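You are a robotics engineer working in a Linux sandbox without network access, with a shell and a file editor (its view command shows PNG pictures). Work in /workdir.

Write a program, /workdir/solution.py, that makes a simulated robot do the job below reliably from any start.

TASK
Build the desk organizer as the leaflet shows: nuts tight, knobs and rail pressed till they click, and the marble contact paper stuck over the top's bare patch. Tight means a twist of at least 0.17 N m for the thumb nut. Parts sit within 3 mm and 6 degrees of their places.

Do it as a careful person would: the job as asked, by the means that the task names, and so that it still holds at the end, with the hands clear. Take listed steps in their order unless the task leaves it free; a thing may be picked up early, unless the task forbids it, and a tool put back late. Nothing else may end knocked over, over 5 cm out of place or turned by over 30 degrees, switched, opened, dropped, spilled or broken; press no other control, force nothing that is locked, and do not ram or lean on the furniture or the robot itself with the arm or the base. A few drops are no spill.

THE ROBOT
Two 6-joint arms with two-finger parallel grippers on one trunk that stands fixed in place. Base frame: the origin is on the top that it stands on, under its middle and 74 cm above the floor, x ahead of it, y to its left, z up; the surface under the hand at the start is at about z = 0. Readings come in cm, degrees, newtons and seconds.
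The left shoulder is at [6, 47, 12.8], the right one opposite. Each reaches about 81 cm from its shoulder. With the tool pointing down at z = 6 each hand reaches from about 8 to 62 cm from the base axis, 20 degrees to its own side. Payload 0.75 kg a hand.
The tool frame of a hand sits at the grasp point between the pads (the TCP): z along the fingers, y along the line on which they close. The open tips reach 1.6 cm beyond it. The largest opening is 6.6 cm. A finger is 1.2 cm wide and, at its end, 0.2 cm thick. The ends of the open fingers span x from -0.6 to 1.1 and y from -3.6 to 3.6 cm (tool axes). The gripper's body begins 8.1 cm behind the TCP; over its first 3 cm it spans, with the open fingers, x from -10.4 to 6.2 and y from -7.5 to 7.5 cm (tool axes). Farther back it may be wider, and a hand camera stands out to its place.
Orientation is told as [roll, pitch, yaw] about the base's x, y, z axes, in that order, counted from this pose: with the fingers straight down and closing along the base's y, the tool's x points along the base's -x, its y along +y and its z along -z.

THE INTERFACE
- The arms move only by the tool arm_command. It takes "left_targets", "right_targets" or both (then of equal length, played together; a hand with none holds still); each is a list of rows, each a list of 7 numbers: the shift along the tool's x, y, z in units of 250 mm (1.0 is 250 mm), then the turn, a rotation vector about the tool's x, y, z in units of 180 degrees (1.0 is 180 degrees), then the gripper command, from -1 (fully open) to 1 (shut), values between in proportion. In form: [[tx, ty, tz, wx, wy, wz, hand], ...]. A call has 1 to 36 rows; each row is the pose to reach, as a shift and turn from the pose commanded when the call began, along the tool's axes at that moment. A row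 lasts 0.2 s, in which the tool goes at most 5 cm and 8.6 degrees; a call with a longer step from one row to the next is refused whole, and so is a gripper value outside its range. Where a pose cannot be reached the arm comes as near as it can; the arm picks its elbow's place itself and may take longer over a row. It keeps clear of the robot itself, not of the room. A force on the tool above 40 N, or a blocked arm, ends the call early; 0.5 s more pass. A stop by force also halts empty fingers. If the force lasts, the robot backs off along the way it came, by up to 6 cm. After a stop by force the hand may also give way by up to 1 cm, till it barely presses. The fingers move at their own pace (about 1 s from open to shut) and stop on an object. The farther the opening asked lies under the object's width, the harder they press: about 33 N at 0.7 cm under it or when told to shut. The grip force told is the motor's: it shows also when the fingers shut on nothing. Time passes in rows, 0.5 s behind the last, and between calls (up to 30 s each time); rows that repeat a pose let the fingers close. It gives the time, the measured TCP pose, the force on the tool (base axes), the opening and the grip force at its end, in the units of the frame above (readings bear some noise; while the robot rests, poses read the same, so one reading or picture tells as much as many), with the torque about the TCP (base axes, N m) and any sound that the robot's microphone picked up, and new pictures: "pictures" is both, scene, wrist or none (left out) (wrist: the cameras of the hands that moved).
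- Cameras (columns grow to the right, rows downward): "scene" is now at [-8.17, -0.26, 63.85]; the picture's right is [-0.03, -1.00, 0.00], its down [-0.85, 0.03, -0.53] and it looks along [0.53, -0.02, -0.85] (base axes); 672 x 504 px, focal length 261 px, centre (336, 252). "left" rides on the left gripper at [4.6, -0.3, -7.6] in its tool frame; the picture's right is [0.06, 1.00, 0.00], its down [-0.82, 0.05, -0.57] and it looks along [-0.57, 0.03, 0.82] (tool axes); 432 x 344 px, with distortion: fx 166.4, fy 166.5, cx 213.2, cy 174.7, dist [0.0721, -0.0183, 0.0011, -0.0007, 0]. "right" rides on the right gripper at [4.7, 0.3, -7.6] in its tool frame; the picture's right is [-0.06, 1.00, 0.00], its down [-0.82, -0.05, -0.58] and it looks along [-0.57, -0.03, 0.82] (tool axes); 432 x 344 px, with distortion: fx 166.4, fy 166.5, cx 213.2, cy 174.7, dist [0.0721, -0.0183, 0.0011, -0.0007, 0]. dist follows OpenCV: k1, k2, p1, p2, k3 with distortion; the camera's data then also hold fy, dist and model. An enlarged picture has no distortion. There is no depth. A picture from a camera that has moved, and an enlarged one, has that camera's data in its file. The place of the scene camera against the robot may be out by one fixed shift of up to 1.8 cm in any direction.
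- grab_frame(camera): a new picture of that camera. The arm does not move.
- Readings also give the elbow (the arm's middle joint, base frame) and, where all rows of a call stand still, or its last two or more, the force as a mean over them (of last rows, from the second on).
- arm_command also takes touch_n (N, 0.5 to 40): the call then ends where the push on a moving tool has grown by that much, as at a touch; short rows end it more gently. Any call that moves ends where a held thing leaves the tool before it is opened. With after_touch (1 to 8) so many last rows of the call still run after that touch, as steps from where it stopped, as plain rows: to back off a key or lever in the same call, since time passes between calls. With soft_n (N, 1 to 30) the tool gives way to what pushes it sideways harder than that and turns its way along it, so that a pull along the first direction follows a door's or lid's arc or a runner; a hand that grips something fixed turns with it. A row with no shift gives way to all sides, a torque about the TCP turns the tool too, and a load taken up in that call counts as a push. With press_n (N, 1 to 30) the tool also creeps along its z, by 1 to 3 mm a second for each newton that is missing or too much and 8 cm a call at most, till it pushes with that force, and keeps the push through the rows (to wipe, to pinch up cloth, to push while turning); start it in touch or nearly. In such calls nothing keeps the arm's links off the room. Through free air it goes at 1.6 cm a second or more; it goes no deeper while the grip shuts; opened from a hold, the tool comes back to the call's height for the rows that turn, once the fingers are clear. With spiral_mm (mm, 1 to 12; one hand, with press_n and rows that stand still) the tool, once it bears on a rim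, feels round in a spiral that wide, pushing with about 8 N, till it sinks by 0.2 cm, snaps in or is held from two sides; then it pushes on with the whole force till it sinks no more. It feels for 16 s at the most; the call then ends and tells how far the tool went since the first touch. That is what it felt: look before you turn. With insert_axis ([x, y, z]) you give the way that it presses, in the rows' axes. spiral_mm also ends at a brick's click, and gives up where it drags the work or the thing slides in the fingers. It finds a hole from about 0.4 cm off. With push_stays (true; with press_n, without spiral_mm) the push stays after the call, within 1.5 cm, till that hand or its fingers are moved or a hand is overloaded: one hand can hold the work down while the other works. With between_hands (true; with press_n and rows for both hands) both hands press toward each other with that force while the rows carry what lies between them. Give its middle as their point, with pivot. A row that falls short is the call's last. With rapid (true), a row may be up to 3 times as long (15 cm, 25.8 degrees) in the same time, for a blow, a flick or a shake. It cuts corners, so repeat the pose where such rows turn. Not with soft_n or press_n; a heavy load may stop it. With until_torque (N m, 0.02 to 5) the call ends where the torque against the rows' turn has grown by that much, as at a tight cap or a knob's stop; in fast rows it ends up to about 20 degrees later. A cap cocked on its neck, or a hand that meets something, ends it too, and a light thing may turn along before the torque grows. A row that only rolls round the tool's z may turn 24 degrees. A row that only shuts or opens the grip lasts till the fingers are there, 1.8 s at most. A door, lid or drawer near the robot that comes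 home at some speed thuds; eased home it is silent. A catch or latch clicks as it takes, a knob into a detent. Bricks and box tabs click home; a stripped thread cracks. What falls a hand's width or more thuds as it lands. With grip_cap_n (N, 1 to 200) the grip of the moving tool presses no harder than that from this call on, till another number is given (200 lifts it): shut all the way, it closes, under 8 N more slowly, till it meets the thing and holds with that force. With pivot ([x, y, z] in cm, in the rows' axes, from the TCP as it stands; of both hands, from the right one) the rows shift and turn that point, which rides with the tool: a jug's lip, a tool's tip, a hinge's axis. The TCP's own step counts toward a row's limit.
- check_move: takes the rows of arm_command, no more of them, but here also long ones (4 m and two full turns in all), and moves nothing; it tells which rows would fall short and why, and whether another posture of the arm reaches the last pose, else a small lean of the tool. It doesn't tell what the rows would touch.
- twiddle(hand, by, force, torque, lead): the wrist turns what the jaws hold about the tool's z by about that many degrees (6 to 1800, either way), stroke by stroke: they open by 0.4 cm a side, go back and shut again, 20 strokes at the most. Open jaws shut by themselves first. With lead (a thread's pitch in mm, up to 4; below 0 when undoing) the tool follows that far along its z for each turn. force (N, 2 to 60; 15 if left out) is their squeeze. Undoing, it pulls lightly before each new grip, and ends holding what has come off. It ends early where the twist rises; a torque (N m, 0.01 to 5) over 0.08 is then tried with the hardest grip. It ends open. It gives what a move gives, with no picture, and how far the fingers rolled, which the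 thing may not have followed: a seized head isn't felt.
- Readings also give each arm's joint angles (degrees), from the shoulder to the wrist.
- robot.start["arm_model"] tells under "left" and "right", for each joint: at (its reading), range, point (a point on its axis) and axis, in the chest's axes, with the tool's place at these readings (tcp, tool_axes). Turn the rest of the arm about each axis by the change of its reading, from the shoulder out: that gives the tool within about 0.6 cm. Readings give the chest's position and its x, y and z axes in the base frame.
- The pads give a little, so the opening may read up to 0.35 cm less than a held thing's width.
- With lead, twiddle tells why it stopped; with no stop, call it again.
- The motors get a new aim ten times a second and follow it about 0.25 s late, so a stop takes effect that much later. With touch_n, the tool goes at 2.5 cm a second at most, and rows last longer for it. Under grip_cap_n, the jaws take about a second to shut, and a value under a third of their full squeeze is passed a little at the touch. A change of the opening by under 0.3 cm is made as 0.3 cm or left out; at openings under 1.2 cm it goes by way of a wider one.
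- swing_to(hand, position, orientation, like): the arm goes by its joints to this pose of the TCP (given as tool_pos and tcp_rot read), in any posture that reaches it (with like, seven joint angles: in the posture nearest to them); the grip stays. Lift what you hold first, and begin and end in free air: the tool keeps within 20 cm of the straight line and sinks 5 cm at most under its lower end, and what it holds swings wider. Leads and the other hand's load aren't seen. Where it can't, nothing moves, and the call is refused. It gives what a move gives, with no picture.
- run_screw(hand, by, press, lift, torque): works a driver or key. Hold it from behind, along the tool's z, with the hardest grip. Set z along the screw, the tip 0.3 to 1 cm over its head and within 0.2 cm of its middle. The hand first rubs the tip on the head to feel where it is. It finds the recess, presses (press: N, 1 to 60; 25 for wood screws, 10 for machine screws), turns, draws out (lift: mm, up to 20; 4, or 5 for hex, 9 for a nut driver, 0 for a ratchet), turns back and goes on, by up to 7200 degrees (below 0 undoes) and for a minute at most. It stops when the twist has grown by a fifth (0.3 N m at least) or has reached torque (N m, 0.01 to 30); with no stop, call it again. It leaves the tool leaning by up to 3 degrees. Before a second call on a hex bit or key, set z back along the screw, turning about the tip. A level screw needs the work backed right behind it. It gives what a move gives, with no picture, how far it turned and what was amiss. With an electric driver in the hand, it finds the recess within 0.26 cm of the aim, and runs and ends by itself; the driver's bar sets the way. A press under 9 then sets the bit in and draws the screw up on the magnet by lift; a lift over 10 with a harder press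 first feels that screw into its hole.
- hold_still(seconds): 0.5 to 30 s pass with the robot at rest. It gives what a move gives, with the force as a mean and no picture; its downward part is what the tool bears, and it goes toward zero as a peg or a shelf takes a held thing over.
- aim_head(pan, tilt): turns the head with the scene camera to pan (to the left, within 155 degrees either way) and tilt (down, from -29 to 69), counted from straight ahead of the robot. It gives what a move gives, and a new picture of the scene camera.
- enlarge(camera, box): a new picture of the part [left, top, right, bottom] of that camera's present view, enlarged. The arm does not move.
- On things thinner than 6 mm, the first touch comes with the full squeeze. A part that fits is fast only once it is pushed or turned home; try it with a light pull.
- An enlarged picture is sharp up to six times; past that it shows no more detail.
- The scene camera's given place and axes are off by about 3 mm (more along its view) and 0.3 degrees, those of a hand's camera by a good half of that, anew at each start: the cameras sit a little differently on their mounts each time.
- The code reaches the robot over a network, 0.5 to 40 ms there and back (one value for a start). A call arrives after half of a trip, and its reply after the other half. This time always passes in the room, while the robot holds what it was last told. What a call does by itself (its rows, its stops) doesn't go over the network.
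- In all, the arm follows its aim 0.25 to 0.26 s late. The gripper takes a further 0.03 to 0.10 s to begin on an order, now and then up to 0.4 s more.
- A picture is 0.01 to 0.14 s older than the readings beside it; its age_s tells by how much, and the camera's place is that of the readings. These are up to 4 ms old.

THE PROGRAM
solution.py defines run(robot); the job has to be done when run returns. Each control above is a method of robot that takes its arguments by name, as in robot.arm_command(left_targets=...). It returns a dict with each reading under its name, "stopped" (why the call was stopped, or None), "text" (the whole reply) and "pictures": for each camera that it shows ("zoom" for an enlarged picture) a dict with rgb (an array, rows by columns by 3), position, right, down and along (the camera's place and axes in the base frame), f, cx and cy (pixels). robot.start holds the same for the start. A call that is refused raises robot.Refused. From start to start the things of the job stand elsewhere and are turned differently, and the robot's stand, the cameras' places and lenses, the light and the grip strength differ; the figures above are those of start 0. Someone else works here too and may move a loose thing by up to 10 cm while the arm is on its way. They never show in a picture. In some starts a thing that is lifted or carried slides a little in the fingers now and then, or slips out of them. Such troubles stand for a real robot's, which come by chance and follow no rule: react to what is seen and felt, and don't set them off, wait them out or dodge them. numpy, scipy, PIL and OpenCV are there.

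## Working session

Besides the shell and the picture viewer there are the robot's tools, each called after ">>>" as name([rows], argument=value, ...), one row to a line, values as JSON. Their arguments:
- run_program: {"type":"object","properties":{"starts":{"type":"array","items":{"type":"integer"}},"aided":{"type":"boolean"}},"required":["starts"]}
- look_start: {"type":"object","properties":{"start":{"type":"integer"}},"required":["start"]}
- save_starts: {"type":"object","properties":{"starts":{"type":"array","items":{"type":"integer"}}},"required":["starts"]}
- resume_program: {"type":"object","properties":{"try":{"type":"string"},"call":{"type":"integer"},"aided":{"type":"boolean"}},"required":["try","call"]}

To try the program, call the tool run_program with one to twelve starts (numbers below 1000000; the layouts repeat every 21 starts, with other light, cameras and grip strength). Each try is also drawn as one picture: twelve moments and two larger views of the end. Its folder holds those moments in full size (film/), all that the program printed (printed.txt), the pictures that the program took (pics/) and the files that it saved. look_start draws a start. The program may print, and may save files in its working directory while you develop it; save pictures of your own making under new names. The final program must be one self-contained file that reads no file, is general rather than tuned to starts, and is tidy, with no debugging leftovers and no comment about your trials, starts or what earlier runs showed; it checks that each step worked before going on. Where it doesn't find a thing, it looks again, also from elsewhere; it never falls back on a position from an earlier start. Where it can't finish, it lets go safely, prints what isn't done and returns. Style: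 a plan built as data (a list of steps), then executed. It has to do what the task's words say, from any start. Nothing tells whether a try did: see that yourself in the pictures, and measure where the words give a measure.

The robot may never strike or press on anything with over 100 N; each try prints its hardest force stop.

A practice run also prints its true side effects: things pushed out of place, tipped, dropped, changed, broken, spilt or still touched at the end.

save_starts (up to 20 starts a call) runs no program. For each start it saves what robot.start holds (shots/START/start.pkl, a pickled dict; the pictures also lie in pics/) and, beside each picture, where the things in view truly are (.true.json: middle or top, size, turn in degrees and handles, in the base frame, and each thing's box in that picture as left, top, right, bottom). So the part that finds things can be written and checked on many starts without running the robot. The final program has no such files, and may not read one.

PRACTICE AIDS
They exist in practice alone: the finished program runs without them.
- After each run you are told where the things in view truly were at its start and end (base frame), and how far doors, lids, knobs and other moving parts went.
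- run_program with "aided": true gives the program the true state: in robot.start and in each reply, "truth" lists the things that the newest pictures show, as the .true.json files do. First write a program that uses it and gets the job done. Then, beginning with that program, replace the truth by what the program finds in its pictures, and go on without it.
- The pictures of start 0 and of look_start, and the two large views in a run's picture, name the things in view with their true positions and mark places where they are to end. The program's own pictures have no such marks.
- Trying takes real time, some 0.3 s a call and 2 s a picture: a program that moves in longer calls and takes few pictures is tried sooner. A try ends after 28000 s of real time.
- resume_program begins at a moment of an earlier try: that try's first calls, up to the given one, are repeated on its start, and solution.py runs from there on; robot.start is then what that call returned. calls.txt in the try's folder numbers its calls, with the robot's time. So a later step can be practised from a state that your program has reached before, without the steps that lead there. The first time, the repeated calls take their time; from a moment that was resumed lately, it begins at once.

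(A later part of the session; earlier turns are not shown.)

```bash
cd /workdir; ls; ls src dev; wc -l src/*.py; cat src/a_geom.py src/b_vision.py
```

```text
cache
dev
m.png
m1.png
m2.png
mont.py
notes.sh
pics
runs
shots
solution.py
src
start0
survey.py
dev:
__pycache__
boot.py
cal1.pkl
cal1.py
cal2.py
cal2b.py
cal3.pkl
cal3.py
col.py
col2.py
col3.py
devrun.py
dims.py
dims2.py
ed.py
fake.py
fing.py
fing2.py
h.py
k.py
map.py
pole.py
rep.py
st.py
t.py
util.py
v1.py
why.py

src:
__pycache__
a_geom.py
b_vision.py
c_parts.py
d_arm.py
e_shop.py
f_plan.py
g_skills.py
h_steps.py
  190 src/a_geom.py
  266 src/b_vision.py
  156 src/c_parts.py
  268 src/d_arm.py
  357 src/e_shop.py
  221 src/f_plan.py
  219 src/g_skills.py
  406 src/h_steps.py
 2083 total
import contextlib
import copy
import functools
import itertools
from dataclasses import dataclass, field

import cv2
import numpy as np
from scipy.spatial.transform import Rotation

cv2.setNumThreads(1)

# ----------------------------------------------------------------------------
# Geometry. Lengths are in cm, angles in degrees, poses are 4 x 4 matrices.
# ----------------------------------------------------------------------------

EX, EY, EZ = np.eye(3)
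TOOL_DOWN = np.diag([-1.0, 1.0, -1.0, 1.0])
norm = np.linalg.norm


def unit(v):
    v = np.asarray(v, float)
    return v / np.maximum(norm(v, axis=-1, keepdims=True), 1e-12)


def cross(a, b):
    return np.array([a[1] * b[2] - a[2] * b[1], a[2] * b[0] - a[0] * b[2], a[0] * b[1] - a[1] * b[0]])


def wrap(angle, period=360.0):
    return (angle + period / 2) % period - period / 2


def rotation(rotvec):
    return cv2.Rodrigues(np.radians(np.asarray(rotvec, float)))[0]


def rotvec_of(matrix):
    skew = np.array([matrix[2, 1] - matrix[1, 2], matrix[0, 2] - matrix[2, 0], matrix[1, 0] - matrix[0, 1]]) / 2
    cosine = (matrix[0, 0] + matrix[1, 1] + matrix[2, 2] - 1) / 2
    if cosine < -0.9:
        return Rotation.from_matrix(matrix[:3, :3]).as_rotvec(degrees=True)
    sine = max(norm(skew), 1e-12)
    return skew * np.degrees(np.arctan2(sine, cosine)) / sine


def pose(position=(0, 0, 0), axes=None):
    out = np.eye(4)
    out[:3, 3] = position
    if axes is not None:
        out[:3, :3] = axes[:3, :3]
    return out


def shift(x=0.0, y=0.0, z=0.0):
    return pose((x, y, z))


def turn(axis, angle):
    return pose(axes=rotation(np.asarray(axis, float) * angle))


def turn_about(point, axis, angle):
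    return pose(point) @ turn(axis, angle) @ pose(-np.asarray(point, float))


def flat_pose(x, y, yaw, z=0.0):
    return shift(x, y, z) @ turn(EZ, yaw)


def frame(position, z_axis, y_axis):
    """The pose with this z axis and its y axis as near as can be to y_axis."""
    z = unit(z_axis)
    x = unit(cross(y_axis, z))
    return pose(position, np.column_stack([x, cross(z, x), z]))


def inv(T):
    return pose(-T[:3, :3].T @ T[:3, 3], T[:3, :3].T)


def apply(T, points):
    return np.asarray(points, float) @ T[:3, :3].T + T[:3, 3]


def yaw_of(T):
    return float(np.degrees(np.arctan2(T[1, 0], T[0, 0])))


def angle_between(a, b):
    return float(np.degrees(np.arccos(np.clip(unit(a) @ unit(b), -1, 1))))


def twist(six):
    """The pose of a shift and a rotation vector."""
    return pose(six[:3], rotation(six[3:]))


def twist_of(T):
    return np.concatenate([T[:3, 3], rotvec_of(T)])


def gap(A, B):
    """Distance and angle between two poses."""
    six = twist_of(inv(A) @ B)
    return float(norm(six[:3])), float(norm(six[3:]))


def blend(A, B, share):
    return A @ twist(share * twist_of(inv(A) @ B))


def lifted(T, height):
    return shift(z=height) @ T


def grid_points(low, high, spacing):
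    """Points on the surface of a box."""
    lines = [np.linspace(a, b, int(np.ceil((b - a) / spacing)) + 1) for a, b in zip(low, high)]
    points = np.array(list(itertools.product(*lines)))
    return points[((points == low) | (points == high)).any(axis=1)]


class Kinematics:
    """Forward and inverse kinematics of one arm, sized from the robot's own arm model."""

    JOINTS = [0, 1, 3, 4, 5, 6]

    def __init__(self, model, chest):
        points = np.array(model["point"], float)[self.JOINTS] + chest
        at = np.array(model["at"], float)[self.JOINTS]
        upper = points[2] - points[1]
        self.limits = np.array(model["range"], float)[self.JOINTS]
        self.sense = float(np.sign(model["axis"][0][2]))
        self.shoulder = points[1]
        self.upper = norm(upper)
        self.crank = np.degrees(np.arctan2(upper @ turn(EZ, self.sense * at[0])[:3, 0], upper[2])) - at[1]
        self.fore = norm(points[4] - points[2])
        self.hand = norm(np.array(model["tcp"]) + chest - points[4])

    def chain(self, q):
        """The tool's pose, and a point on each joint's axis and its direction."""
        waist = rotation(EZ * self.sense * q[0])
        fore = waist @ rotation(EY * (q[1] + q[2]))
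        wrist = fore @ rotation(EZ * self.sense * q[3]) @ rotation(EY * q[4])
        elbow = self.shoulder + self.upper * (waist @ rotation(EY * (q[1] + self.crank)))[:, 2]
        centre = elbow + self.fore * fore[:, 2]
        tool = pose(centre + self.hand * wrist[:, 2], wrist @ rotation(EZ * self.sense * q[5]))
        points = [self.shoulder, self.shoulder, elbow, centre, centre, centre]
        axes = [self.sense * EZ, waist[:, 1], waist[:, 1],
                self.sense * fore[:, 2], wrist[:, 1], self.sense * wrist[:, 2]]
        return tool, np.array(points), np.array(axes)

    def forward(self, q):
        return self.chain(q)[0]

    def jacobian(self, q):
        """Shift and turn of the tool, in base axes, for a degree at each joint."""
        tool, points, axes = self.chain(q)
        return np.vstack([np.radians(np.cross(axes, tool[:3, 3] - points)).T, axes.T])

    def postures(self, T, margin=0.0):
        """All sets of joint angles that reach a pose, at least margin inside their ranges."""
        reach = T[:3, 3] - self.hand * T[:3, 2] - self.shoulder
        bend = (reach @ reach - self.upper ** 2 - self.fore ** 2) / (2 * self.upper * self.fore)
        if abs(bend) >= 1:
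            return []
        bend = np.arccos(bend)
        heading = np.degrees(np.arctan2(reach[1], reach[0]))
        lean = np.degrees(np.arctan2(np.hypot(reach[0], reach[1]), reach[2])
                          - np.arctan2(self.fore * np.sin(bend), self.upper + self.fore * np.cos(bend)))
        bend = np.degrees(bend)
        W = (rotation(EZ * heading) @ rotation(EY * (lean + bend))).T @ T[:3, :3]
        roll, pitch, spin = np.degrees([np.arctan2(W[1, 2], W[0, 2]), np.arccos(np.clip(W[2, 2], -1, 1)),
                                        np.arctan2(W[2, 1], -W[2, 0])])
        found = []
        for flip in (0.0, 180.0):
            q = np.array([self.sense * heading, lean - self.crank, bend + self.crank,
                          self.sense * wrap(roll + flip), -pitch if flip else pitch, self.sense * wrap(spin + flip)])
            if self.slack(q) >= margin:
                found.append(q)
        return found

    def nearest(self, T, q, margin=-30.0):
        """The joint angles for a pose that lie nearest to q, or None."""
        return min(self.postures(T, margin), key=lambda p: norm(p - q), default=None)

    def slack(self, q):
        return float(np.minimum(q - self.limits[:, 0], self.limits[:, 1] - q).min())
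from a_geom import *


# ----------------------------------------------------------------------------
# Seeing: pictures with their cameras, shapes made of edges, and the fit of one to the other.
# ----------------------------------------------------------------------------

def camera_pose(picture):
    axes = np.column_stack([picture["right"], picture["down"], picture["along"]])
    return pose(picture["position"], Rotation.from_matrix(axes).as_matrix())


class View:
    """A picture without distortion, and the pose of its camera as well as it is known."""

    def __init__(self, picture, camera):
        self.pose = camera
        self.f = float(picture["f"])
        self.centre = np.array([picture["cx"], picture["cy"]]) - 0.5
        self.rgb = picture["rgb"]
        if "dist" in picture:
            lens = np.array([[self.f, 0, self.centre[0]], [0, self.f, self.centre[1]], [0, 0, 1]])
            self.rgb = cv2.undistort(self.rgb, lens, np.asarray(picture["dist"], float))
        self.size = np.array(self.rgb.shape[1::-1])
        self.white = np.ones(3, np.float32)
        self.masked = None
        self._log = None

    @property
    def log(self):
        """Logarithm of the white-balanced picture."""
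        if self._log is None:
            self._log = np.log(cv2.GaussianBlur(self.rgb.astype(np.float32), (0, 0), 0.7) / self.white + 8)
        return self._log

    def pixels(self, seen):
        """Pixels of points that are given in the camera's frame."""
        return self.centre + self.f * seen[..., :2] / np.maximum(seen[..., 2:], 0.2)

    def project(self, points):
        return self.pixels(apply(inv(self.pose), points))

    def rays(self, pixels):
        flat = (np.asarray(pixels, float) - self.centre) / self.f
        return np.concatenate([flat, np.ones_like(flat[..., :1])], axis=-1) @ self.pose[:3, :3].T

    def on_level(self, pixels, height):
        rays = self.rays(pixels)
        return self.pose[:3, 3] + rays * (height - self.pose[2, 3]) / np.minimum(rays[..., 2:], -1e-3)

    def holds(self, pixels, border=0):
        return np.all((pixels >= border) & (pixels <= self.size - 1 - border), axis=-1)


def sample(image, pixels):
    pixels = np.asarray(pixels, np.float32)
    grid = pixels.reshape(len(pixels), -1, 2)
    values = cv2.remap(image, grid, None, cv2.INTER_LINEAR, borderMode=cv2.BORDER_REPLICATE)
    return values.reshape(pixels.shape[:-1] + image.shape[2:])


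def behind_boxes(points, eye, boxes):
    """Which points are hidden from the eye by any of the boxes (pose, half sizes)."""
    hidden = np.zeros(len(points), bool)
    for place, half in boxes:
        back = inv(place)
        start = apply(back, eye)
        way = apply(back, points) - start
        way[np.abs(way) < 1e-9] = 1e-9
        a, b = (-half - start) / way, (half - start) / way
        enter, leave = np.minimum(a, b).max(axis=1), np.maximum(a, b).min(axis=1)
        hidden |= (enter < leave) & (leave > 0) & (enter < 1)
    return hidden


class Shape:
    """The edges by which a part is recognised, and the boxes by which it hides others."""

    def __init__(self, spacing=0.4):
        self.spacing = spacing
        self.rows = np.zeros((0, 4, 3))
        self.rods = []
        self.boxes = []

    def add(self, points, tangents, face_a, face_b):
        self.rows = np.concatenate([self.rows, np.stack(np.broadcast_arrays(points, tangents, face_a, face_b), 1)])
        return self

    def steps(self, length):
        count = max(2, int(round(length / self.spacing)))
        return ((np.arange(count) + 0.5) / count)[:, None]

    def line(self, a, b, face_a, face_b):
        a, b = np.array(a, float), np.array(b, float)
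        return self.add(a + self.steps(norm(b - a)) * (b - a), unit(b - a), face_a, face_b)

    def rectangle(self, place, width, height):
        """An outline that lies in a face, which looks along the z axis of place."""
        corners = apply(place, np.array([[-1, -1, 0], [1, -1, 0], [1, 1, 0], [-1, 1, 0]]) * [width / 2, height / 2, 0])
        for k in range(4):
            self.line(corners[k - 1], corners[k], place[:3, 2], place[:3, 2])
        return self

    def circle(self, place, radius, rim=False):
        """A circle in a face; a rim is also seen from the side."""
        angles = 2 * np.pi * self.steps(max(2 * np.pi * radius, 16 * self.spacing))
        out = np.cos(angles) * place[:3, 0] + np.sin(angles) * place[:3, 1]
        return self.add(place[:3, 3] + radius * out, np.cross(place[:3, 2], out), place[:3, 2],
                        out if rim else place[:3, 2])

    def rod(self, a, b, radius, end_radius=None):
        self.rods.append((np.array(a, float), np.array(b, float), radius, end_radius or radius))
        return self

    def solid(self, centre, size):
        self.boxes.append((pose(centre), np.array(size, float) / 2))
        return self

    def box(self, centre, size):
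        half = np.diag(size) / 2
        for k, s, t in itertools.product(range(3), (-1, 1), (-1, 1)):
            middle = centre + s * half[k - 1] + t * half[k - 2]
            self.line(middle - half[k], middle + half[k], s * unit(half[k - 1]), t * unit(half[k - 2]))
        return self.solid(centre, size)

    def blocks(self, place, margin=0.1):
        return [(place @ box, half + margin) for box, half in self.boxes]

    def outline(self, eye):
        """Points and tangents of the edges in sight, and the way out where an edge bounds the part."""
        points, tangents, face_a, face_b = self.rows.transpose(1, 0, 2)
        sight = unit(eye - points)
        a, b = (sight * face_a).sum(1), (sight * face_b).sum(1)
        keep = (np.maximum(a, b) > 0.02) & ((np.minimum(a, b) <= 0) | (np.minimum(a, b) > 0.08))
        outward = (face_a + face_b) * (np.minimum(a, b) <= 0)[:, None]
        parts = [(points[keep], tangents[keep], outward[keep])]
        for start, end, radius, end_radius in self.rods:
            axis, share = unit(end - start), self.steps(norm(end - start))
            across = eye - start - axis * (axis @ (eye - start))
            level = radius + (end_radius - radius) * (axis @ (eye - start)) / norm(end - start)
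            near = level / max(norm(across), 1e-6)
            for side in (-1, 1) if abs(near) < 0.9 else ():
                out = near * unit(across) + side * np.sqrt(1 - near ** 2) * np.cross(axis, unit(across))
                first, last = start + radius * out, end + end_radius * out
                parts.append(np.broadcast_arrays(first + share * (last - first), unit(last - first), out))
        points, tangents, outward = (np.concatenate(column) for column in zip(*parts))
        keep = ~behind_boxes(points, eye, self.blocks(np.eye(4), -0.02))
        return points[keep], tangents[keep], outward[keep]


@dataclass
class Sighting:
    """One shape in one view. place and camera give their poses from the numbers being fitted."""
    view: View
    shape: Shape
    place: object
    camera: object = None
    blocks: list = field(default_factory=list)
    colour: object = None
    own: list = None
    count: int = 0
    support: float = 0.0

    def relative(self, x):
        return inv(self.camera(x) if self.camera else self.view.pose) @ self.place(x)

    def search(self, x, reach):
        """Looks for edges across the outline, up to reach cm to either side of it."""
        view, T = self.view, self.relative(x)
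        eye = inv(T)[:3, 3]
        points, tangents, outward = self.shape.outline(eye)
        seen = apply(T, points)
        pixels = view.pixels(seen)
        along = view.pixels(apply(T, points + 0.01 * tangents)) - pixels
        keep = view.holds(pixels, 4) & (seen[:, 2] > 1) & (norm(along, axis=1) > 0.002 * view.f / seen[:, 2])
        keep &= ~behind_boxes(apply(self.place(x), points + 0.3 * unit(eye - points)), apply(self.place(x), eye), self.blocks)
        if view.masked is not None and keep.any():
            keep &= sample(view.masked, pixels) == 0
        self.points, self.origins, self.count = points[keep], pixels[keep], int(keep.sum())
        if not self.count:
            return
        self.scale = view.f / np.median(seen[keep, 2])
        self.reach = reach = int(np.clip(reach * self.scale + 0.5, 3, 60))
        along = unit(along[keep])
        self.normals = along[:, ::-1] * [1, -1]
        side = np.sign(((view.pixels(apply(T, self.points + 0.01 * outward[keep])) - self.origins)
                        * self.normals).sum(1).round(7))
        self.normals[side < 0] *= -1
        offsets = np.arange(-reach - 3, reach + 3.1, 0.5 if reach < 8 else 1.0)
        lines = self.origins[:, None] + offsets[:, None] * self.normals[:, None]
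        profile = np.mean([sample(view.log, lines + k * along[:, None]) for k in (-1.5, 0, 1.5)], axis=0)
        slope = np.gradient(profile, offsets, axis=1)
        grey = slope.mean(axis=2, keepdims=True)
        steep = np.sqrt(grey[..., 0] ** 2 + 3 * ((slope - grey) ** 2).sum(axis=2))
        before, after = np.roll(steep, 1, axis=1), np.roll(steep, -1, axis=1)
        strength = np.tanh(steep / 0.06) * (steep > 0.012) * (steep >= before) * (steep > after)
        strength *= (np.abs(offsets) <= reach) * (0.4 + 0.6 * steep / (steep.max(axis=1, keepdims=True) + 1e-9))
        if self.colour:
            match, step = self.colour(profile), int(2.5 / (offsets[1] - offsets[0]))
            inner, outer = np.roll(match, step, axis=1), np.roll(match, -step, axis=1)
            strength *= np.where(side[:, None] == 0, np.maximum(inner, outer), inner * (1 - 0.5 * outer))
        best = np.argsort(-strength, axis=1)[:, :6]
        peak = offsets + (offsets[1] - offsets[0]) * (before - after) / np.minimum(2 * (before + after - 2 * steep), -1e-9)
        self.offsets = np.clip(np.take_along_axis(peak, best, 1), -reach - 1, reach + 1)
        self.strength = np.take_along_axis(strength, best, 1)

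    def linearised(self, x):
        """How far the outline has moved across itself since the search, and how each number moves it."""
        def across(numbers):
            return ((self.view.pixels(apply(self.relative(numbers), self.points)) - self.origins) * self.normals).sum(1)

        now, jacobian = across(x), np.zeros((self.count, len(x)))
        for k in self.own or range(len(x)):
            jacobian[:, k] = (across(x + 1e-3 * (np.arange(len(x)) == k)) - now) / 1e-3
        return now, jacobian

    def equations(self, x, share):
        """Normal equations that draw the outline to the edges found within this share of the reach."""
        if not self.count:
            self.support = 0.0
            return 0.0, 0.0
        now, jacobian = self.linearised(x)
        blur = max(share * self.reach, 0.8)
        misses = self.offsets - now[:, None]
        odds = self.strength * np.exp(-0.5 * (misses / blur) ** 2)
        self.miss = (odds ** 2 * misses).sum(1) / ((odds ** 2).sum(1) + 1e-30)
        self.trust = odds.max(1) / (odds.max(1) + 0.08)
        self.support = float(np.mean(self.trust > 0.4))
        weighted = jacobian * (self.trust / (4 * blur ** 2))[:, None]
        return weighted.T @ jacobian, weighted.T @ self.miss


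def support(sightings):
    """The share of the outlines that lies on edges."""
    return sum(s.support * s.count for s in sightings) / (sum(s.count for s in sightings) + 3)


def fit(sightings, spread, reaches, start=None):
    """The numbers, expected within spread of zero, at which the shapes lie on their edges; and how well they are known."""
    prior = np.diag(1 / np.square(np.asarray(spread, float)))
    x = np.zeros(len(prior)) if start is None else np.array(start, float)
    for reach in reaches:
        for sighting in sightings:
            sighting.search(x, reach)
        for share in (0.55, 0.37, 0.25):
            equations = [sighting.equations(x, share) for sighting in sightings]
            information = sum(e[0] for e in equations) + 0 * prior
            x = x + np.linalg.solve(information + prior, sum(e[1] for e in equations) - prior @ x)
    return x, information


def scan(sightings, x, spans, reach):
    """Tries all values of some numbers (index: span) that move the outline by up to reach cm, and keeps the best."""
    grid = np.array(list(itertools.product(np.linspace(-1, 1, 15), repeat=len(spans))), np.float32)
    steps, score = grid * np.float32(list(spans.values())), 0 * grid[:, 0]
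    for sighting in sightings:
        sighting.search(x, 1.3 * reach)
        if sighting.count:
            skip = 1 + sighting.count // 70
            moved = steps @ np.float32(sighting.linearised(x)[1][::skip, list(spans)]).T
            misses = np.float32(sighting.offsets[::skip].T[:, None]) - moved
            width = np.float32(max(1.5, 0.15 * reach * sighting.scale))
            score += skip * (np.float32(sighting.strength[::skip].T[:, None]) / (1 + (misses / width) ** 2)).max(0).sum(1)
    x = x.copy()
    x[list(spans)] += steps[np.argmax((score + 1) * (1 - 0.03 * (grid ** 2).sum(1)))]
    return x
```

```bash
cd /workdir; cat src/c_parts.py src/d_arm.py
```

```text
from b_vision import *


# ----------------------------------------------------------------------------
# The kit: colours, shapes, and where the leaflet puts each part.
# The base's x runs towards the cups, its y towards the back.
# ----------------------------------------------------------------------------

def ramp(value, low, high):
    return np.clip((value - low) / (high - low), 0, 1)


def green(log):
    return ramp(log[..., 1] - log[..., 0], 0.05, 0.13) * ramp(log[..., 1] - log[..., 2], -0.07, 0.0)


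def pink(log):
    return ramp(log[..., 0] - 2 * log[..., 1] + log[..., 2], 0.08, 0.16) * ramp(log[..., 0] - log[..., 1], 0.08, 0.16)


def yellow(log):
    return ramp(2 * log[..., 1] - log[..., 0] - log[..., 2], 0.1, 0.25) * ramp(log[..., 0] - log[..., 1], -0.04, 0.06)


def brass(log):
    return np.maximum(yellow(log), 0.8 * ramp(log[..., 1], np.log(215), np.log(240)))


COLOURS = {"upright": green, "drawer": pink, "nut": brass, "knob": brass, "rail": brass}

ROUND = ("nut", "knob", "tall cup", "short cup")
SMALL = (*ROUND, "rail", "drawer")
PANELS = ("upright", "back", "top")
DECK = 1.6
SLOT_DEPTH = 0.6
MIDDLE = -3.4
STUD_X = 10.2
STUD_TOP = 8.4
ROOF = DECK - SLOT_DEPTH + 5.6 + 0.8
RAIL_Y = 4.6
PATCH_Y = -1.0
PEG = 0.7
TOP_SEAT = shift(MIDDLE, 0, ROOF - 0.4)
PAPER_EDGE = np.array([0, 3.7, 0])


def make_base():
    shape = Shape(0.5).box(np.array([0, 0, DECK - 0.6]), [31, 12, 1.2])
    for k in (-1, 0, 1):
        shape.rectangle(shift(MIDDLE + 8 * k, -0.4, DECK), 0.88, 9.48)
    shape.rectangle(shift(MIDDLE, 4.9, DECK), 16.88, 0.47)
    for k in (-1, 1):
        shape.circle(shift(12.5, 2.9 * k, DECK), 2.25)
        x = MIDDLE + STUD_X * k
        for low, high in itertools.pairwise([DECK + 0.3, *np.linspace(ROOF, STUD_TOP - 0.2, 5)]):
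            shape.rod([x, 0, low], [x, 0, high], 0.26)
        shape.solid([x, 0, STUD_TOP / 2], [0.35, 0.35, STUD_TOP])
    return shape


def make_top():
    shape = Shape(0.5).box(np.zeros(3), [22.8, 11.6, 0.8]).rectangle(shift(0, PATCH_Y, 0.4), 15.0, 6.8)
    for k in (-1, 1):
        shape.circle(shift(STUD_X * k, 0, 0.4), 0.38).circle(shift(7 * k, RAIL_Y, 0.4), 0.34)
    return shape


def make_paper():
    """The outline leaves out the end that is bent up in the fingers."""
    shape = Shape(0.3).rectangle(np.eye(4), 15.6, 7.4).solid([0, 0, 0], [15.6, 7.4, 0.03])
    shape.rows = shape.rows[shape.rows[:, 0, 0] < 3]
    return shape


def make_drawer():
    """x across, y towards the open side, z out of the front."""
    shape = Shape(0.35).box(np.array([0, 0, 4.4]), [7, 4.7, 0.9]).box(np.array([0, -0.2, -0.45]), [7, 4.3, 8.8])
    return shape.circle(shift(z=4.85), 0.34).rectangle(frame([0, 1.95, -0.25], EY, EZ), 6.2, 8.4)


def lathe(shape, profile, x=0.0):
    """Adds round pieces (bottom, top, radius) on an upright axis."""
    for low, high, radius in profile:
        shape.rod([x, 0, low], [x, 0, high], radius)
        shape.circle(shift(x, 0, high), radius, rim=True).circle(shift(x, 0, low) @ TOOL_DOWN, radius, rim=True)
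        for yaw in (0, 45, 90, 135):
            shape.boxes.append((flat_pose(x, 0, yaw, (low + high) / 2),
                                np.array([0.92 * radius, 0.38 * radius, (high - low) / 2])))
    return shape


def make_cup(height):
    return lathe(Shape(0.3), [(0, height, 2.2)]).circle(shift(z=height), 1.9)


def make_rail():
    shape = Shape(0.2).rod([-6.2, 0, 3.8], [6.2, 0, 3.8], 0.3).solid([0, 0, 3.8], [14, 0.42, 0.42])
    for x in (-7, 7):
        shape.rod([x, 0, 0.9], [x, 0, 3.1], 0.3).solid([x, 0, 2.3], [0.42, 0.42, 3])
        lathe(shape, [(0.05, PEG, 0.29), (PEG, 0.9, 0.55)], x)
    return shape


def make_fingers():
    shape = Shape(0.12)
    for s in (-1, 1):
        low, high = (-0.1, 3.307 * s, 1.6), (0.815, 3.307 * s, 1.6)
        shape.line(low, high, -s * EY, EZ).line(low, (-1.3, 3.63 * s, -1.5), -s * EY, np.array([-0.9, 0, 0.4]))
        shape.line((0.815, 3.507 * s, 1.6), (1.206, 4.6 * s, -0.5), EX, np.array([0, 0.8 * s, 0.6]))
    return shape


SHAPES = {
    "base": make_base(),
    "upright": Shape(0.3).box(np.zeros(3), [9.4, 0.8, 5.6]),
    "back": Shape(0.3).box(np.zeros(3), [16.8, 0.4, 5.6]),
    "top": make_top(),
    "nut": lathe(Shape(0.15), [(0, 1.1, 0.79), (1.12, 2.06, 1.23)]),
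    "paper": make_paper(),
    "rail": make_rail(),
    "drawer": make_drawer(),
    "knob": lathe(Shape(0.12), [(0.05, PEG, 0.29), (PEG, 0.9, 0.65), (1.72, 2.54, 0.88)]).rod([0, 0, 1.1], [0, 0, 1.7], 0.4),
    "tall cup": make_cup(9.0),
    "short cup": make_cup(4.5),
    "rack": Shape(0.6).box(np.array([0, -6.8, 1.15]), [22.8, 17.2, 2.3]),
    "stand": Shape(0.5).box(np.array([0, 0, 3.0]), [16.8, 5.6, 6.0]),
    "block": Shape(0.5).box(np.array([0, 0, 0.9]), [17.0, 7.0, 1.8]),
}
FINGERS = make_fingers()
BULK = {kind: np.concatenate([apply(box, grid_points(-half, half, 2.0)) for box, half in shape.boxes[::2 if kind in ROUND else 1]])
        for kind, shape in SHAPES.items()}
# The paper hangs from its end while it is carried.
BULK["paper"] = grid_points([2, -3.7, -14], [7.8, 3.7, 0], 2.0)
# How a part may be put down on the desk.
STANCES = {"drawer": [shift(z=4.85), shift(z=2.35) @ turn(EX, 90)], "rail": [np.eye(4), shift(0, 2, 0.62) @ turn(EX, 95)]}


@dataclass(eq=False)
class Part:
    """A thing on the desk. It lies at pose, or sits at seat on the base, or is held at grasp in a hand."""
    kind: str
    pose: np.ndarray
    seat: np.ndarray = None
    grasp: np.ndarray = None
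    clicked: bool = False

    @property
    def shape(self):
        return SHAPES[self.kind]

    def bulk(self, place):
        """Points all over the part."""
        return apply(place, BULK[self.kind])

    def corners(self, place=None):
        return apply(self.pose if place is None else place, self.shape.rows[::3, 0])
from c_parts import *


# ----------------------------------------------------------------------------
# One arm: its calibration, its bulk, and moves that make up for sag and friction.
# ----------------------------------------------------------------------------

OPEN = 6.6
PAD = np.array([0.3, 0.0, 0.8])
TIP = np.array([0.35, 0.0, 1.6])
CORNERS = np.array(list(itertools.product((-1, 1), repeat=3)), float)
# A finger in sections: z, x from, x to, and its inner and outer face counted from the pad.
FINGER = np.array([[1.6, -0.2, 0.85, 0.0, 0.25], [0.6, -0.6, 1.1, 0.0, 0.6], [-1.5, -1.3, 1.5, 0.2, 1.5],
                   [-4.5, -2.6, 2.5, 0.4, 2.6], [-6.5, -3.4, 2.9, 0.4, 2.9], [-8.1, -2.6, 2.4, 0.4, 2.9]])
# The rest of the hand, as boxes from corner to corner: slide, camera, camera mount and wrist.
HAND_BOXES = np.array([[[-2.8, -7.5, -11.3], [3.0, 7.5, -8.1]], [[3.0, -1.4, -9.8], [6.2, 1.4, -7.2]],
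                       [[-10.4, -2.6, -15.5], [-2.8, 2.6, -10.0]], [[-3.0, -2.8, -23.0], [2.8, 2.8, -11.3]]])


class Trouble(Exception):
    """A step did not go as meant."""


def finger_points(opening, side, levels=FINGER[:, 0]):
    low, high, inner, outer = (np.interp(-levels, -FINGER[:, 0], FINGER[:, k]) for k in range(1, 5))
    return np.concatenate([np.column_stack([x, side * (opening / 2 + y), levels])
                           for x in (low, (low + high) / 2, high) for y in (inner, outer)])


HAND_POINTS = np.concatenate([grid_points(low, high, 1.9) for low, high in HAND_BOXES])


@functools.lru_cache(maxsize=None)
def hand_points(opening):
    """Points all over the hand, and the room that each of them needs."""
    levels = np.array([1.6, 1.1, 0.6, 0.0, -0.7, -1.5, -2.4, -3.4, -4.5, -5.5, -6.5])
    fingers = np.concatenate([finger_points(opening, side, levels) for side in (-1, 1)])
    return np.concatenate([fingers, HAND_POINTS]), np.append(0.025 * (1.6 - fingers[:, 2]), [0.8] * len(HAND_POINTS))


def beam(a, b, half_width):
    """The box around a link from a to b."""
    return frame((a + b) / 2, b - a, cross(EZ, b - a) + 1e-6), np.array([half_width, half_width, norm(b - a) / 2])


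def tolerance(axis, across, along, angle):
    """Weights for errors in a pose: one for so many cm across or along an axis, or for so many degrees."""
    weights = np.diag([1 / across] * 3 + [1 / angle] * 3)
    weights[:3, :3] += np.outer(axis, axis) * (1 / along - 1 / across)
    return weights


class Arm:
    # Unknowns of the calibration: joint offsets, shift and tilt of the arm's foot, pose of its camera.
    SPREAD = np.array([1.2, 0.6, 0.5, 3.5, 2.5, 2.5, 0.25, 0.25, 0.25, 0.1, 0.1, 0.17, 0.17, 0.25, 0.17, 0.17, 0.17])
    # Degrees by which each joint trails its command: through friction, and per newton metre of weight.
    BAND = np.array([0.2, 0.55, 0.3, 0.08, 0.06, 0.27])
    GIVE = np.array([0.35, 0.16, 0.16, 0.7, 0.45, 1.0])
    REST = np.array([-20.0, -25.0, 92.0, 0.0, 110.0, 0.0])

    def __init__(self, robot, name):
        self.robot, self.name = robot, name
        start = robot.start
        self.kin = Kinematics(start["arm_model"][name], np.array(start["chest position"]))
        self.errors = np.zeros(len(self.SPREAD))
        self.held = self.hold = self.exit = self.partner = None
        self.heard = ""
        self.read(start)
        self.mount = inv(self.kin.forward(self.q)) @ camera_pose(start["pictures"][name])
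        self.opening = OPEN
        self.forget_aim()

    # -- where it is --

    def read(self, reply):
        axes = Rotation.from_euler("xyz", reply[self.name + "_tcp_rot"], degrees=True).as_matrix()
        self.q = np.array(reply[self.name + "_joint angles"], float)[Kinematics.JOINTS]
        finer = self.kin.nearest(pose(reply[self.name + "_tool_pos"], axes) @ TOOL_DOWN, self.q)
        if finer is not None and np.abs(finer - self.q).max() < 3:
            self.q = finer
        self.width = reply[self.name + "_grip_width"]
        self.heard += " ".join(line for line in reply["text"].splitlines() if line.startswith("heard"))
        self.tool = self.tool_at(self.q)
        if self.held:
            self.held.pose = self.tool @ self.held.grasp

    def foot(self, errors):
        return twist(np.append(errors[6:11], 0))

    def tool_at(self, q, errors=None):
        errors = self.errors if errors is None else errors
        return self.foot(errors) @ self.kin.forward(q + errors[:6])

    def camera_in_hand(self, errors=None):
        return self.mount @ twist((self.errors if errors is None else errors)[11:])

    def postures(self, T, margin=5.0):
        found = [q - self.errors[:6] for q in self.kin.postures(inv(self.foot(self.errors)) @ T, margin)]
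        return [q for q in found if q[2] > 22 and self.kin.slack(q) > margin / 2]

    def solve(self, T, near, within=100):
        """The joint angles for a pose close to the posture near, or None."""
        found = [q for q in self.postures(T, 1.0) if np.abs(q - near).max() < within]
        return min(found, key=lambda q: norm(q - near), default=None)

    def follow(self, poses, q):
        """Joint angles along straight lines through the poses, or None where they cannot be reached."""
        path, last = [], self.tool_at(q)
        for T in poses:
            distance, angle = gap(last, T)
            count = int(max(distance / 2.5, angle / 8)) + 1
            for k in range(count):
                q = self.solve(blend(last, T, (k + 1) / count), q)
                if q is None:
                    return None
                path.append(q)
            last = T
        return path

    def links(self, q):
        _, points, _ = self.kin.chain(q + self.errors[:6])
        return [beam(points[1], points[2], 4.5), beam(points[2], points[3], 3.6)]

    def body(self, q, local):
        """These points of the hand and twelve along the forearm, in a posture; and a few along the middle of both."""
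        tool, joints, _ = self.kin.chain(q + self.errors[:6])
        tool = self.foot(self.errors) @ tool
        forearm = np.linspace(joints[2], apply(tool, [0, 0, -20]), 12)
        return np.vstack([apply(tool, local), forearm]), np.vstack([forearm, apply(tool, [[0, 0, -11], [0, 0, -3]])])

    def boxes(self):
        """The boxes that the arm fills now."""
        reach = self.width / 2 + 2.5
        corners = [*HAND_BOXES, [[-2.6, -reach, -8.1], [2.5, reach, -1.5]],
                   [[-1, 1.3 - reach, -1.5], [1.3, reach - 1.3, 1.6]]]
        return [(self.tool @ pose(np.mean(c, axis=0)), np.ptp(c, axis=0) / 2) for c in corners] + self.links(self.q)

    # -- moving --

    def sag(self, q):
        tool, points, axes = self.kin.chain(q)
        centres = np.array([(points[1] + 2 * points[2]) / 3, 0.4 * points[2] + 0.6 * points[3],
                            points[3] + 9 * tool[:3, 2]])
        weights = np.array([7.8, 7.2, 7.4]) * (np.arange(6)[:, None] <= [1, 2, 4])
        levers = (weights[..., None] * (centres - points[:, None])).sum(axis=1) / 100
        return -self.GIVE * (axes[:, 0] * levers[:, 1] - axes[:, 1] * levers[:, 0])

    def forget_aim(self):
        """After a call that chose its own way, the last command is taken to be where the arm rests."""
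        self.goal, self.side, self.bias = self.q.copy(), np.zeros(6), np.zeros(6)
        self.aim = self.kin.forward(self.q - self.sag(self.q))
        self.aim_known = False

    def send(self, aims, **options):
        """One call with these commanded poses as its rows."""
        grip = float(np.clip(1 - 2 * self.opening / OPEN, -1, 1))
        rows = [(twist_of(inv(self.aim) @ T) / [25, 25, 25, 180, 180, 180]).tolist() + [grip] for T in aims]
        reply = self.robot.arm_command(**{self.name + "_targets": rows}, **options)
        self.aim = aims[-1]
        for arm in (self, self.partner):
            arm.read(reply)
        if reply["stopped"] or "press_n" in options:
            self.forget_aim()
        if "now the measured one" in (reply["stopped"] or ""):
            self.aim = self.kin.forward(self.q)
        return reply

    def play(self, path, speed=22.0, rest=0, exact=False, **options):
        """Runs through a list of joint angles at speed cm/s at most."""
        aims, place = [], self.kin.forward(self.goal)
        path, lengths = np.array([self.goal, *path]), [0.0]
        for before, q, pace in zip(path, path[1:], np.resize(speed, len(path))):
            last, place = place, self.kin.forward(q)
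            distance, angle = gap(last, place)
            lengths.append(lengths[-1] + max(distance / (0.2 * pace), angle / 7.5, np.abs(q - before).max() / 10, 1e-6))
            lengths[-1] = np.ceil(lengths[-1]) if exact else lengths[-1]
        for length in np.linspace(0, lengths[-1], int(np.ceil(lengths[-1])) + 1)[1:]:
            q = np.array([np.interp(length, lengths, column) for column in path.T])
            self.side = np.clip(self.side + (q - self.goal) / 0.03, -1, 1)
            self.bias *= np.exp(-np.abs(q - self.goal).max() / 30)
            self.goal = q
            last, aim = aims[-1] if aims else self.aim, self.kin.forward(q - self.sag(q) + self.BAND * self.side + self.bias)
            distance, angle = gap(last, aim)
            count = int(max(distance / 4.9, angle / 8.5)) + 1
            aims += [blend(last, aim, (k + 1) / count) for k in range(count)]
        aims += aims[-1:] * rest
        for first in range(0, len(aims), 36):
            reply = self.send(aims[first:first + 36], **options)
            if reply["stopped"] and not options:
                raise Trouble(f"the {self.name} arm was stopped: {reply['stopped']}")
            if reply["stopped"]:
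                break
        return reply

    def swing(self, q):
        aim = self.kin.forward(q - self.sag(q))
        angles = Rotation.from_matrix((aim @ TOOL_DOWN)[:3, :3]).as_euler("xyz", degrees=True)
        self.read(self.robot.swing_to(hand=self.name, position=aim[:3, 3].tolist(), orientation=angles.tolist(),
                                      like=np.insert(q, 2, 0).tolist()))
        self.forget_aim()
        self.goal, self.aim, self.aim_known = q.copy(), aim, True

    def move(self, *poses, speed=10.0, **options):
        """Goes in straight lines through the poses."""
        path = self.follow(poses, self.goal)
        if path is None:
            raise Trouble(f"the {self.name} arm does not reach that far")
        return self.play(path, speed, exact=True, **options)

    def levers(self, point):
        """Shift of a point of the tool, and turn of the tool, for a degree at each joint."""
        jacobian = self.kin.jacobian(self.q + self.errors[:6])
        jacobian[:3] += np.radians(np.cross(jacobian[3:].T, self.tool[:3, :3] @ point)).T
        return jacobian

    def surest_step(self, change, point, weights):
        """The joint step for a small change of pose that leaves the least to the joints' friction."""
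        choices, levers, wanted = [], weights @ self.levers(point), weights @ change
        for moved in itertools.product((0, 1), (0, 1), (0, 1), (1,), (1,), (0, 1)):
            effect = levers * moved
            step = np.linalg.solve(effect.T @ effect + 0.3 * np.eye(6), effect.T @ wanted)
            doubt = (0.03 + 0.3 * self.BAND * (step * self.side < 0)) * norm(effect, axis=0)
            choices.append((norm(wanted - effect @ step) ** 2 + doubt @ doubt, step))
        return min(choices, key=lambda choice: choice[0])[1]

    def settle(self, T, point, weights, tries=4):
        """Nudges the arm till a point of the tool is where the pose T puts it."""
        for _ in range(tries):
            miss = np.concatenate([apply(T, point) - apply(self.tool, point), rotvec_of(T @ inv(self.tool))])
            self.bias = np.clip(self.bias + self.goal - self.q, -1.5, 1.5)
            self.goal = self.q.copy()
            if np.abs(weights @ miss).max() < 1:
                return
            self.play([self.q + self.surest_step(miss, point, weights)], rest=1)

    def nudge(self, point, changes, weights):
        """Shifts a point of the tool and turns the tool by a few small amounts, all counted from the present goal."""
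        steps = [self.surest_step(np.resize(np.append(change, [0] * 3), 6), point, weights) for change in changes]
        self.play([self.goal + step for step in steps], speed=2, exact=True)

    def back_off(self, distance):
        """Draws the hand back along its fingers, as straight as the arm can."""
        path = self.follow([self.tool @ shift(z=-distance)], self.goal)
        change = np.append(-distance * self.tool[:3, 2], np.zeros(3))
        self.play(path or [self.q + self.surest_step(change, TIP, tolerance(EZ, 0.2, 0.2, 3))], 6)

    def push(self, point, force, rows=4):
        """Winds up the joints so that a point of the tool pushes with this force; the next move ends it."""
        wind = self.GIVE * (force @ self.levers(point)[:3]) / np.radians(100)
        aim = self.kin.forward(self.q - self.sag(self.q) + self.bias + wind + self.BAND * np.clip(10 * wind, -1, 1))
        self.goal = self.q.copy()
        return self.send([blend(self.aim, aim, (k + 1) / rows) for k in range(rows)])

    @property
    def rolled(self):
        return self.kin.sense * self.q[5]

    def roll(self, angle, step=22.0, **options):
        """Turns the hand about its own axis."""
        count = int(abs(angle) / step) + 1
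        self.goal[5] += self.kin.sense * angle
        self.side[5] = np.sign(self.kin.sense * angle)
        return self.send([self.aim @ turn(EZ, angle * (k + 1) / count) for k in range(count)], **options)

    def grip(self, opening, **options):
        self.opening = opening
        self.send([self.aim] * 2, **options)
        return self.width
```

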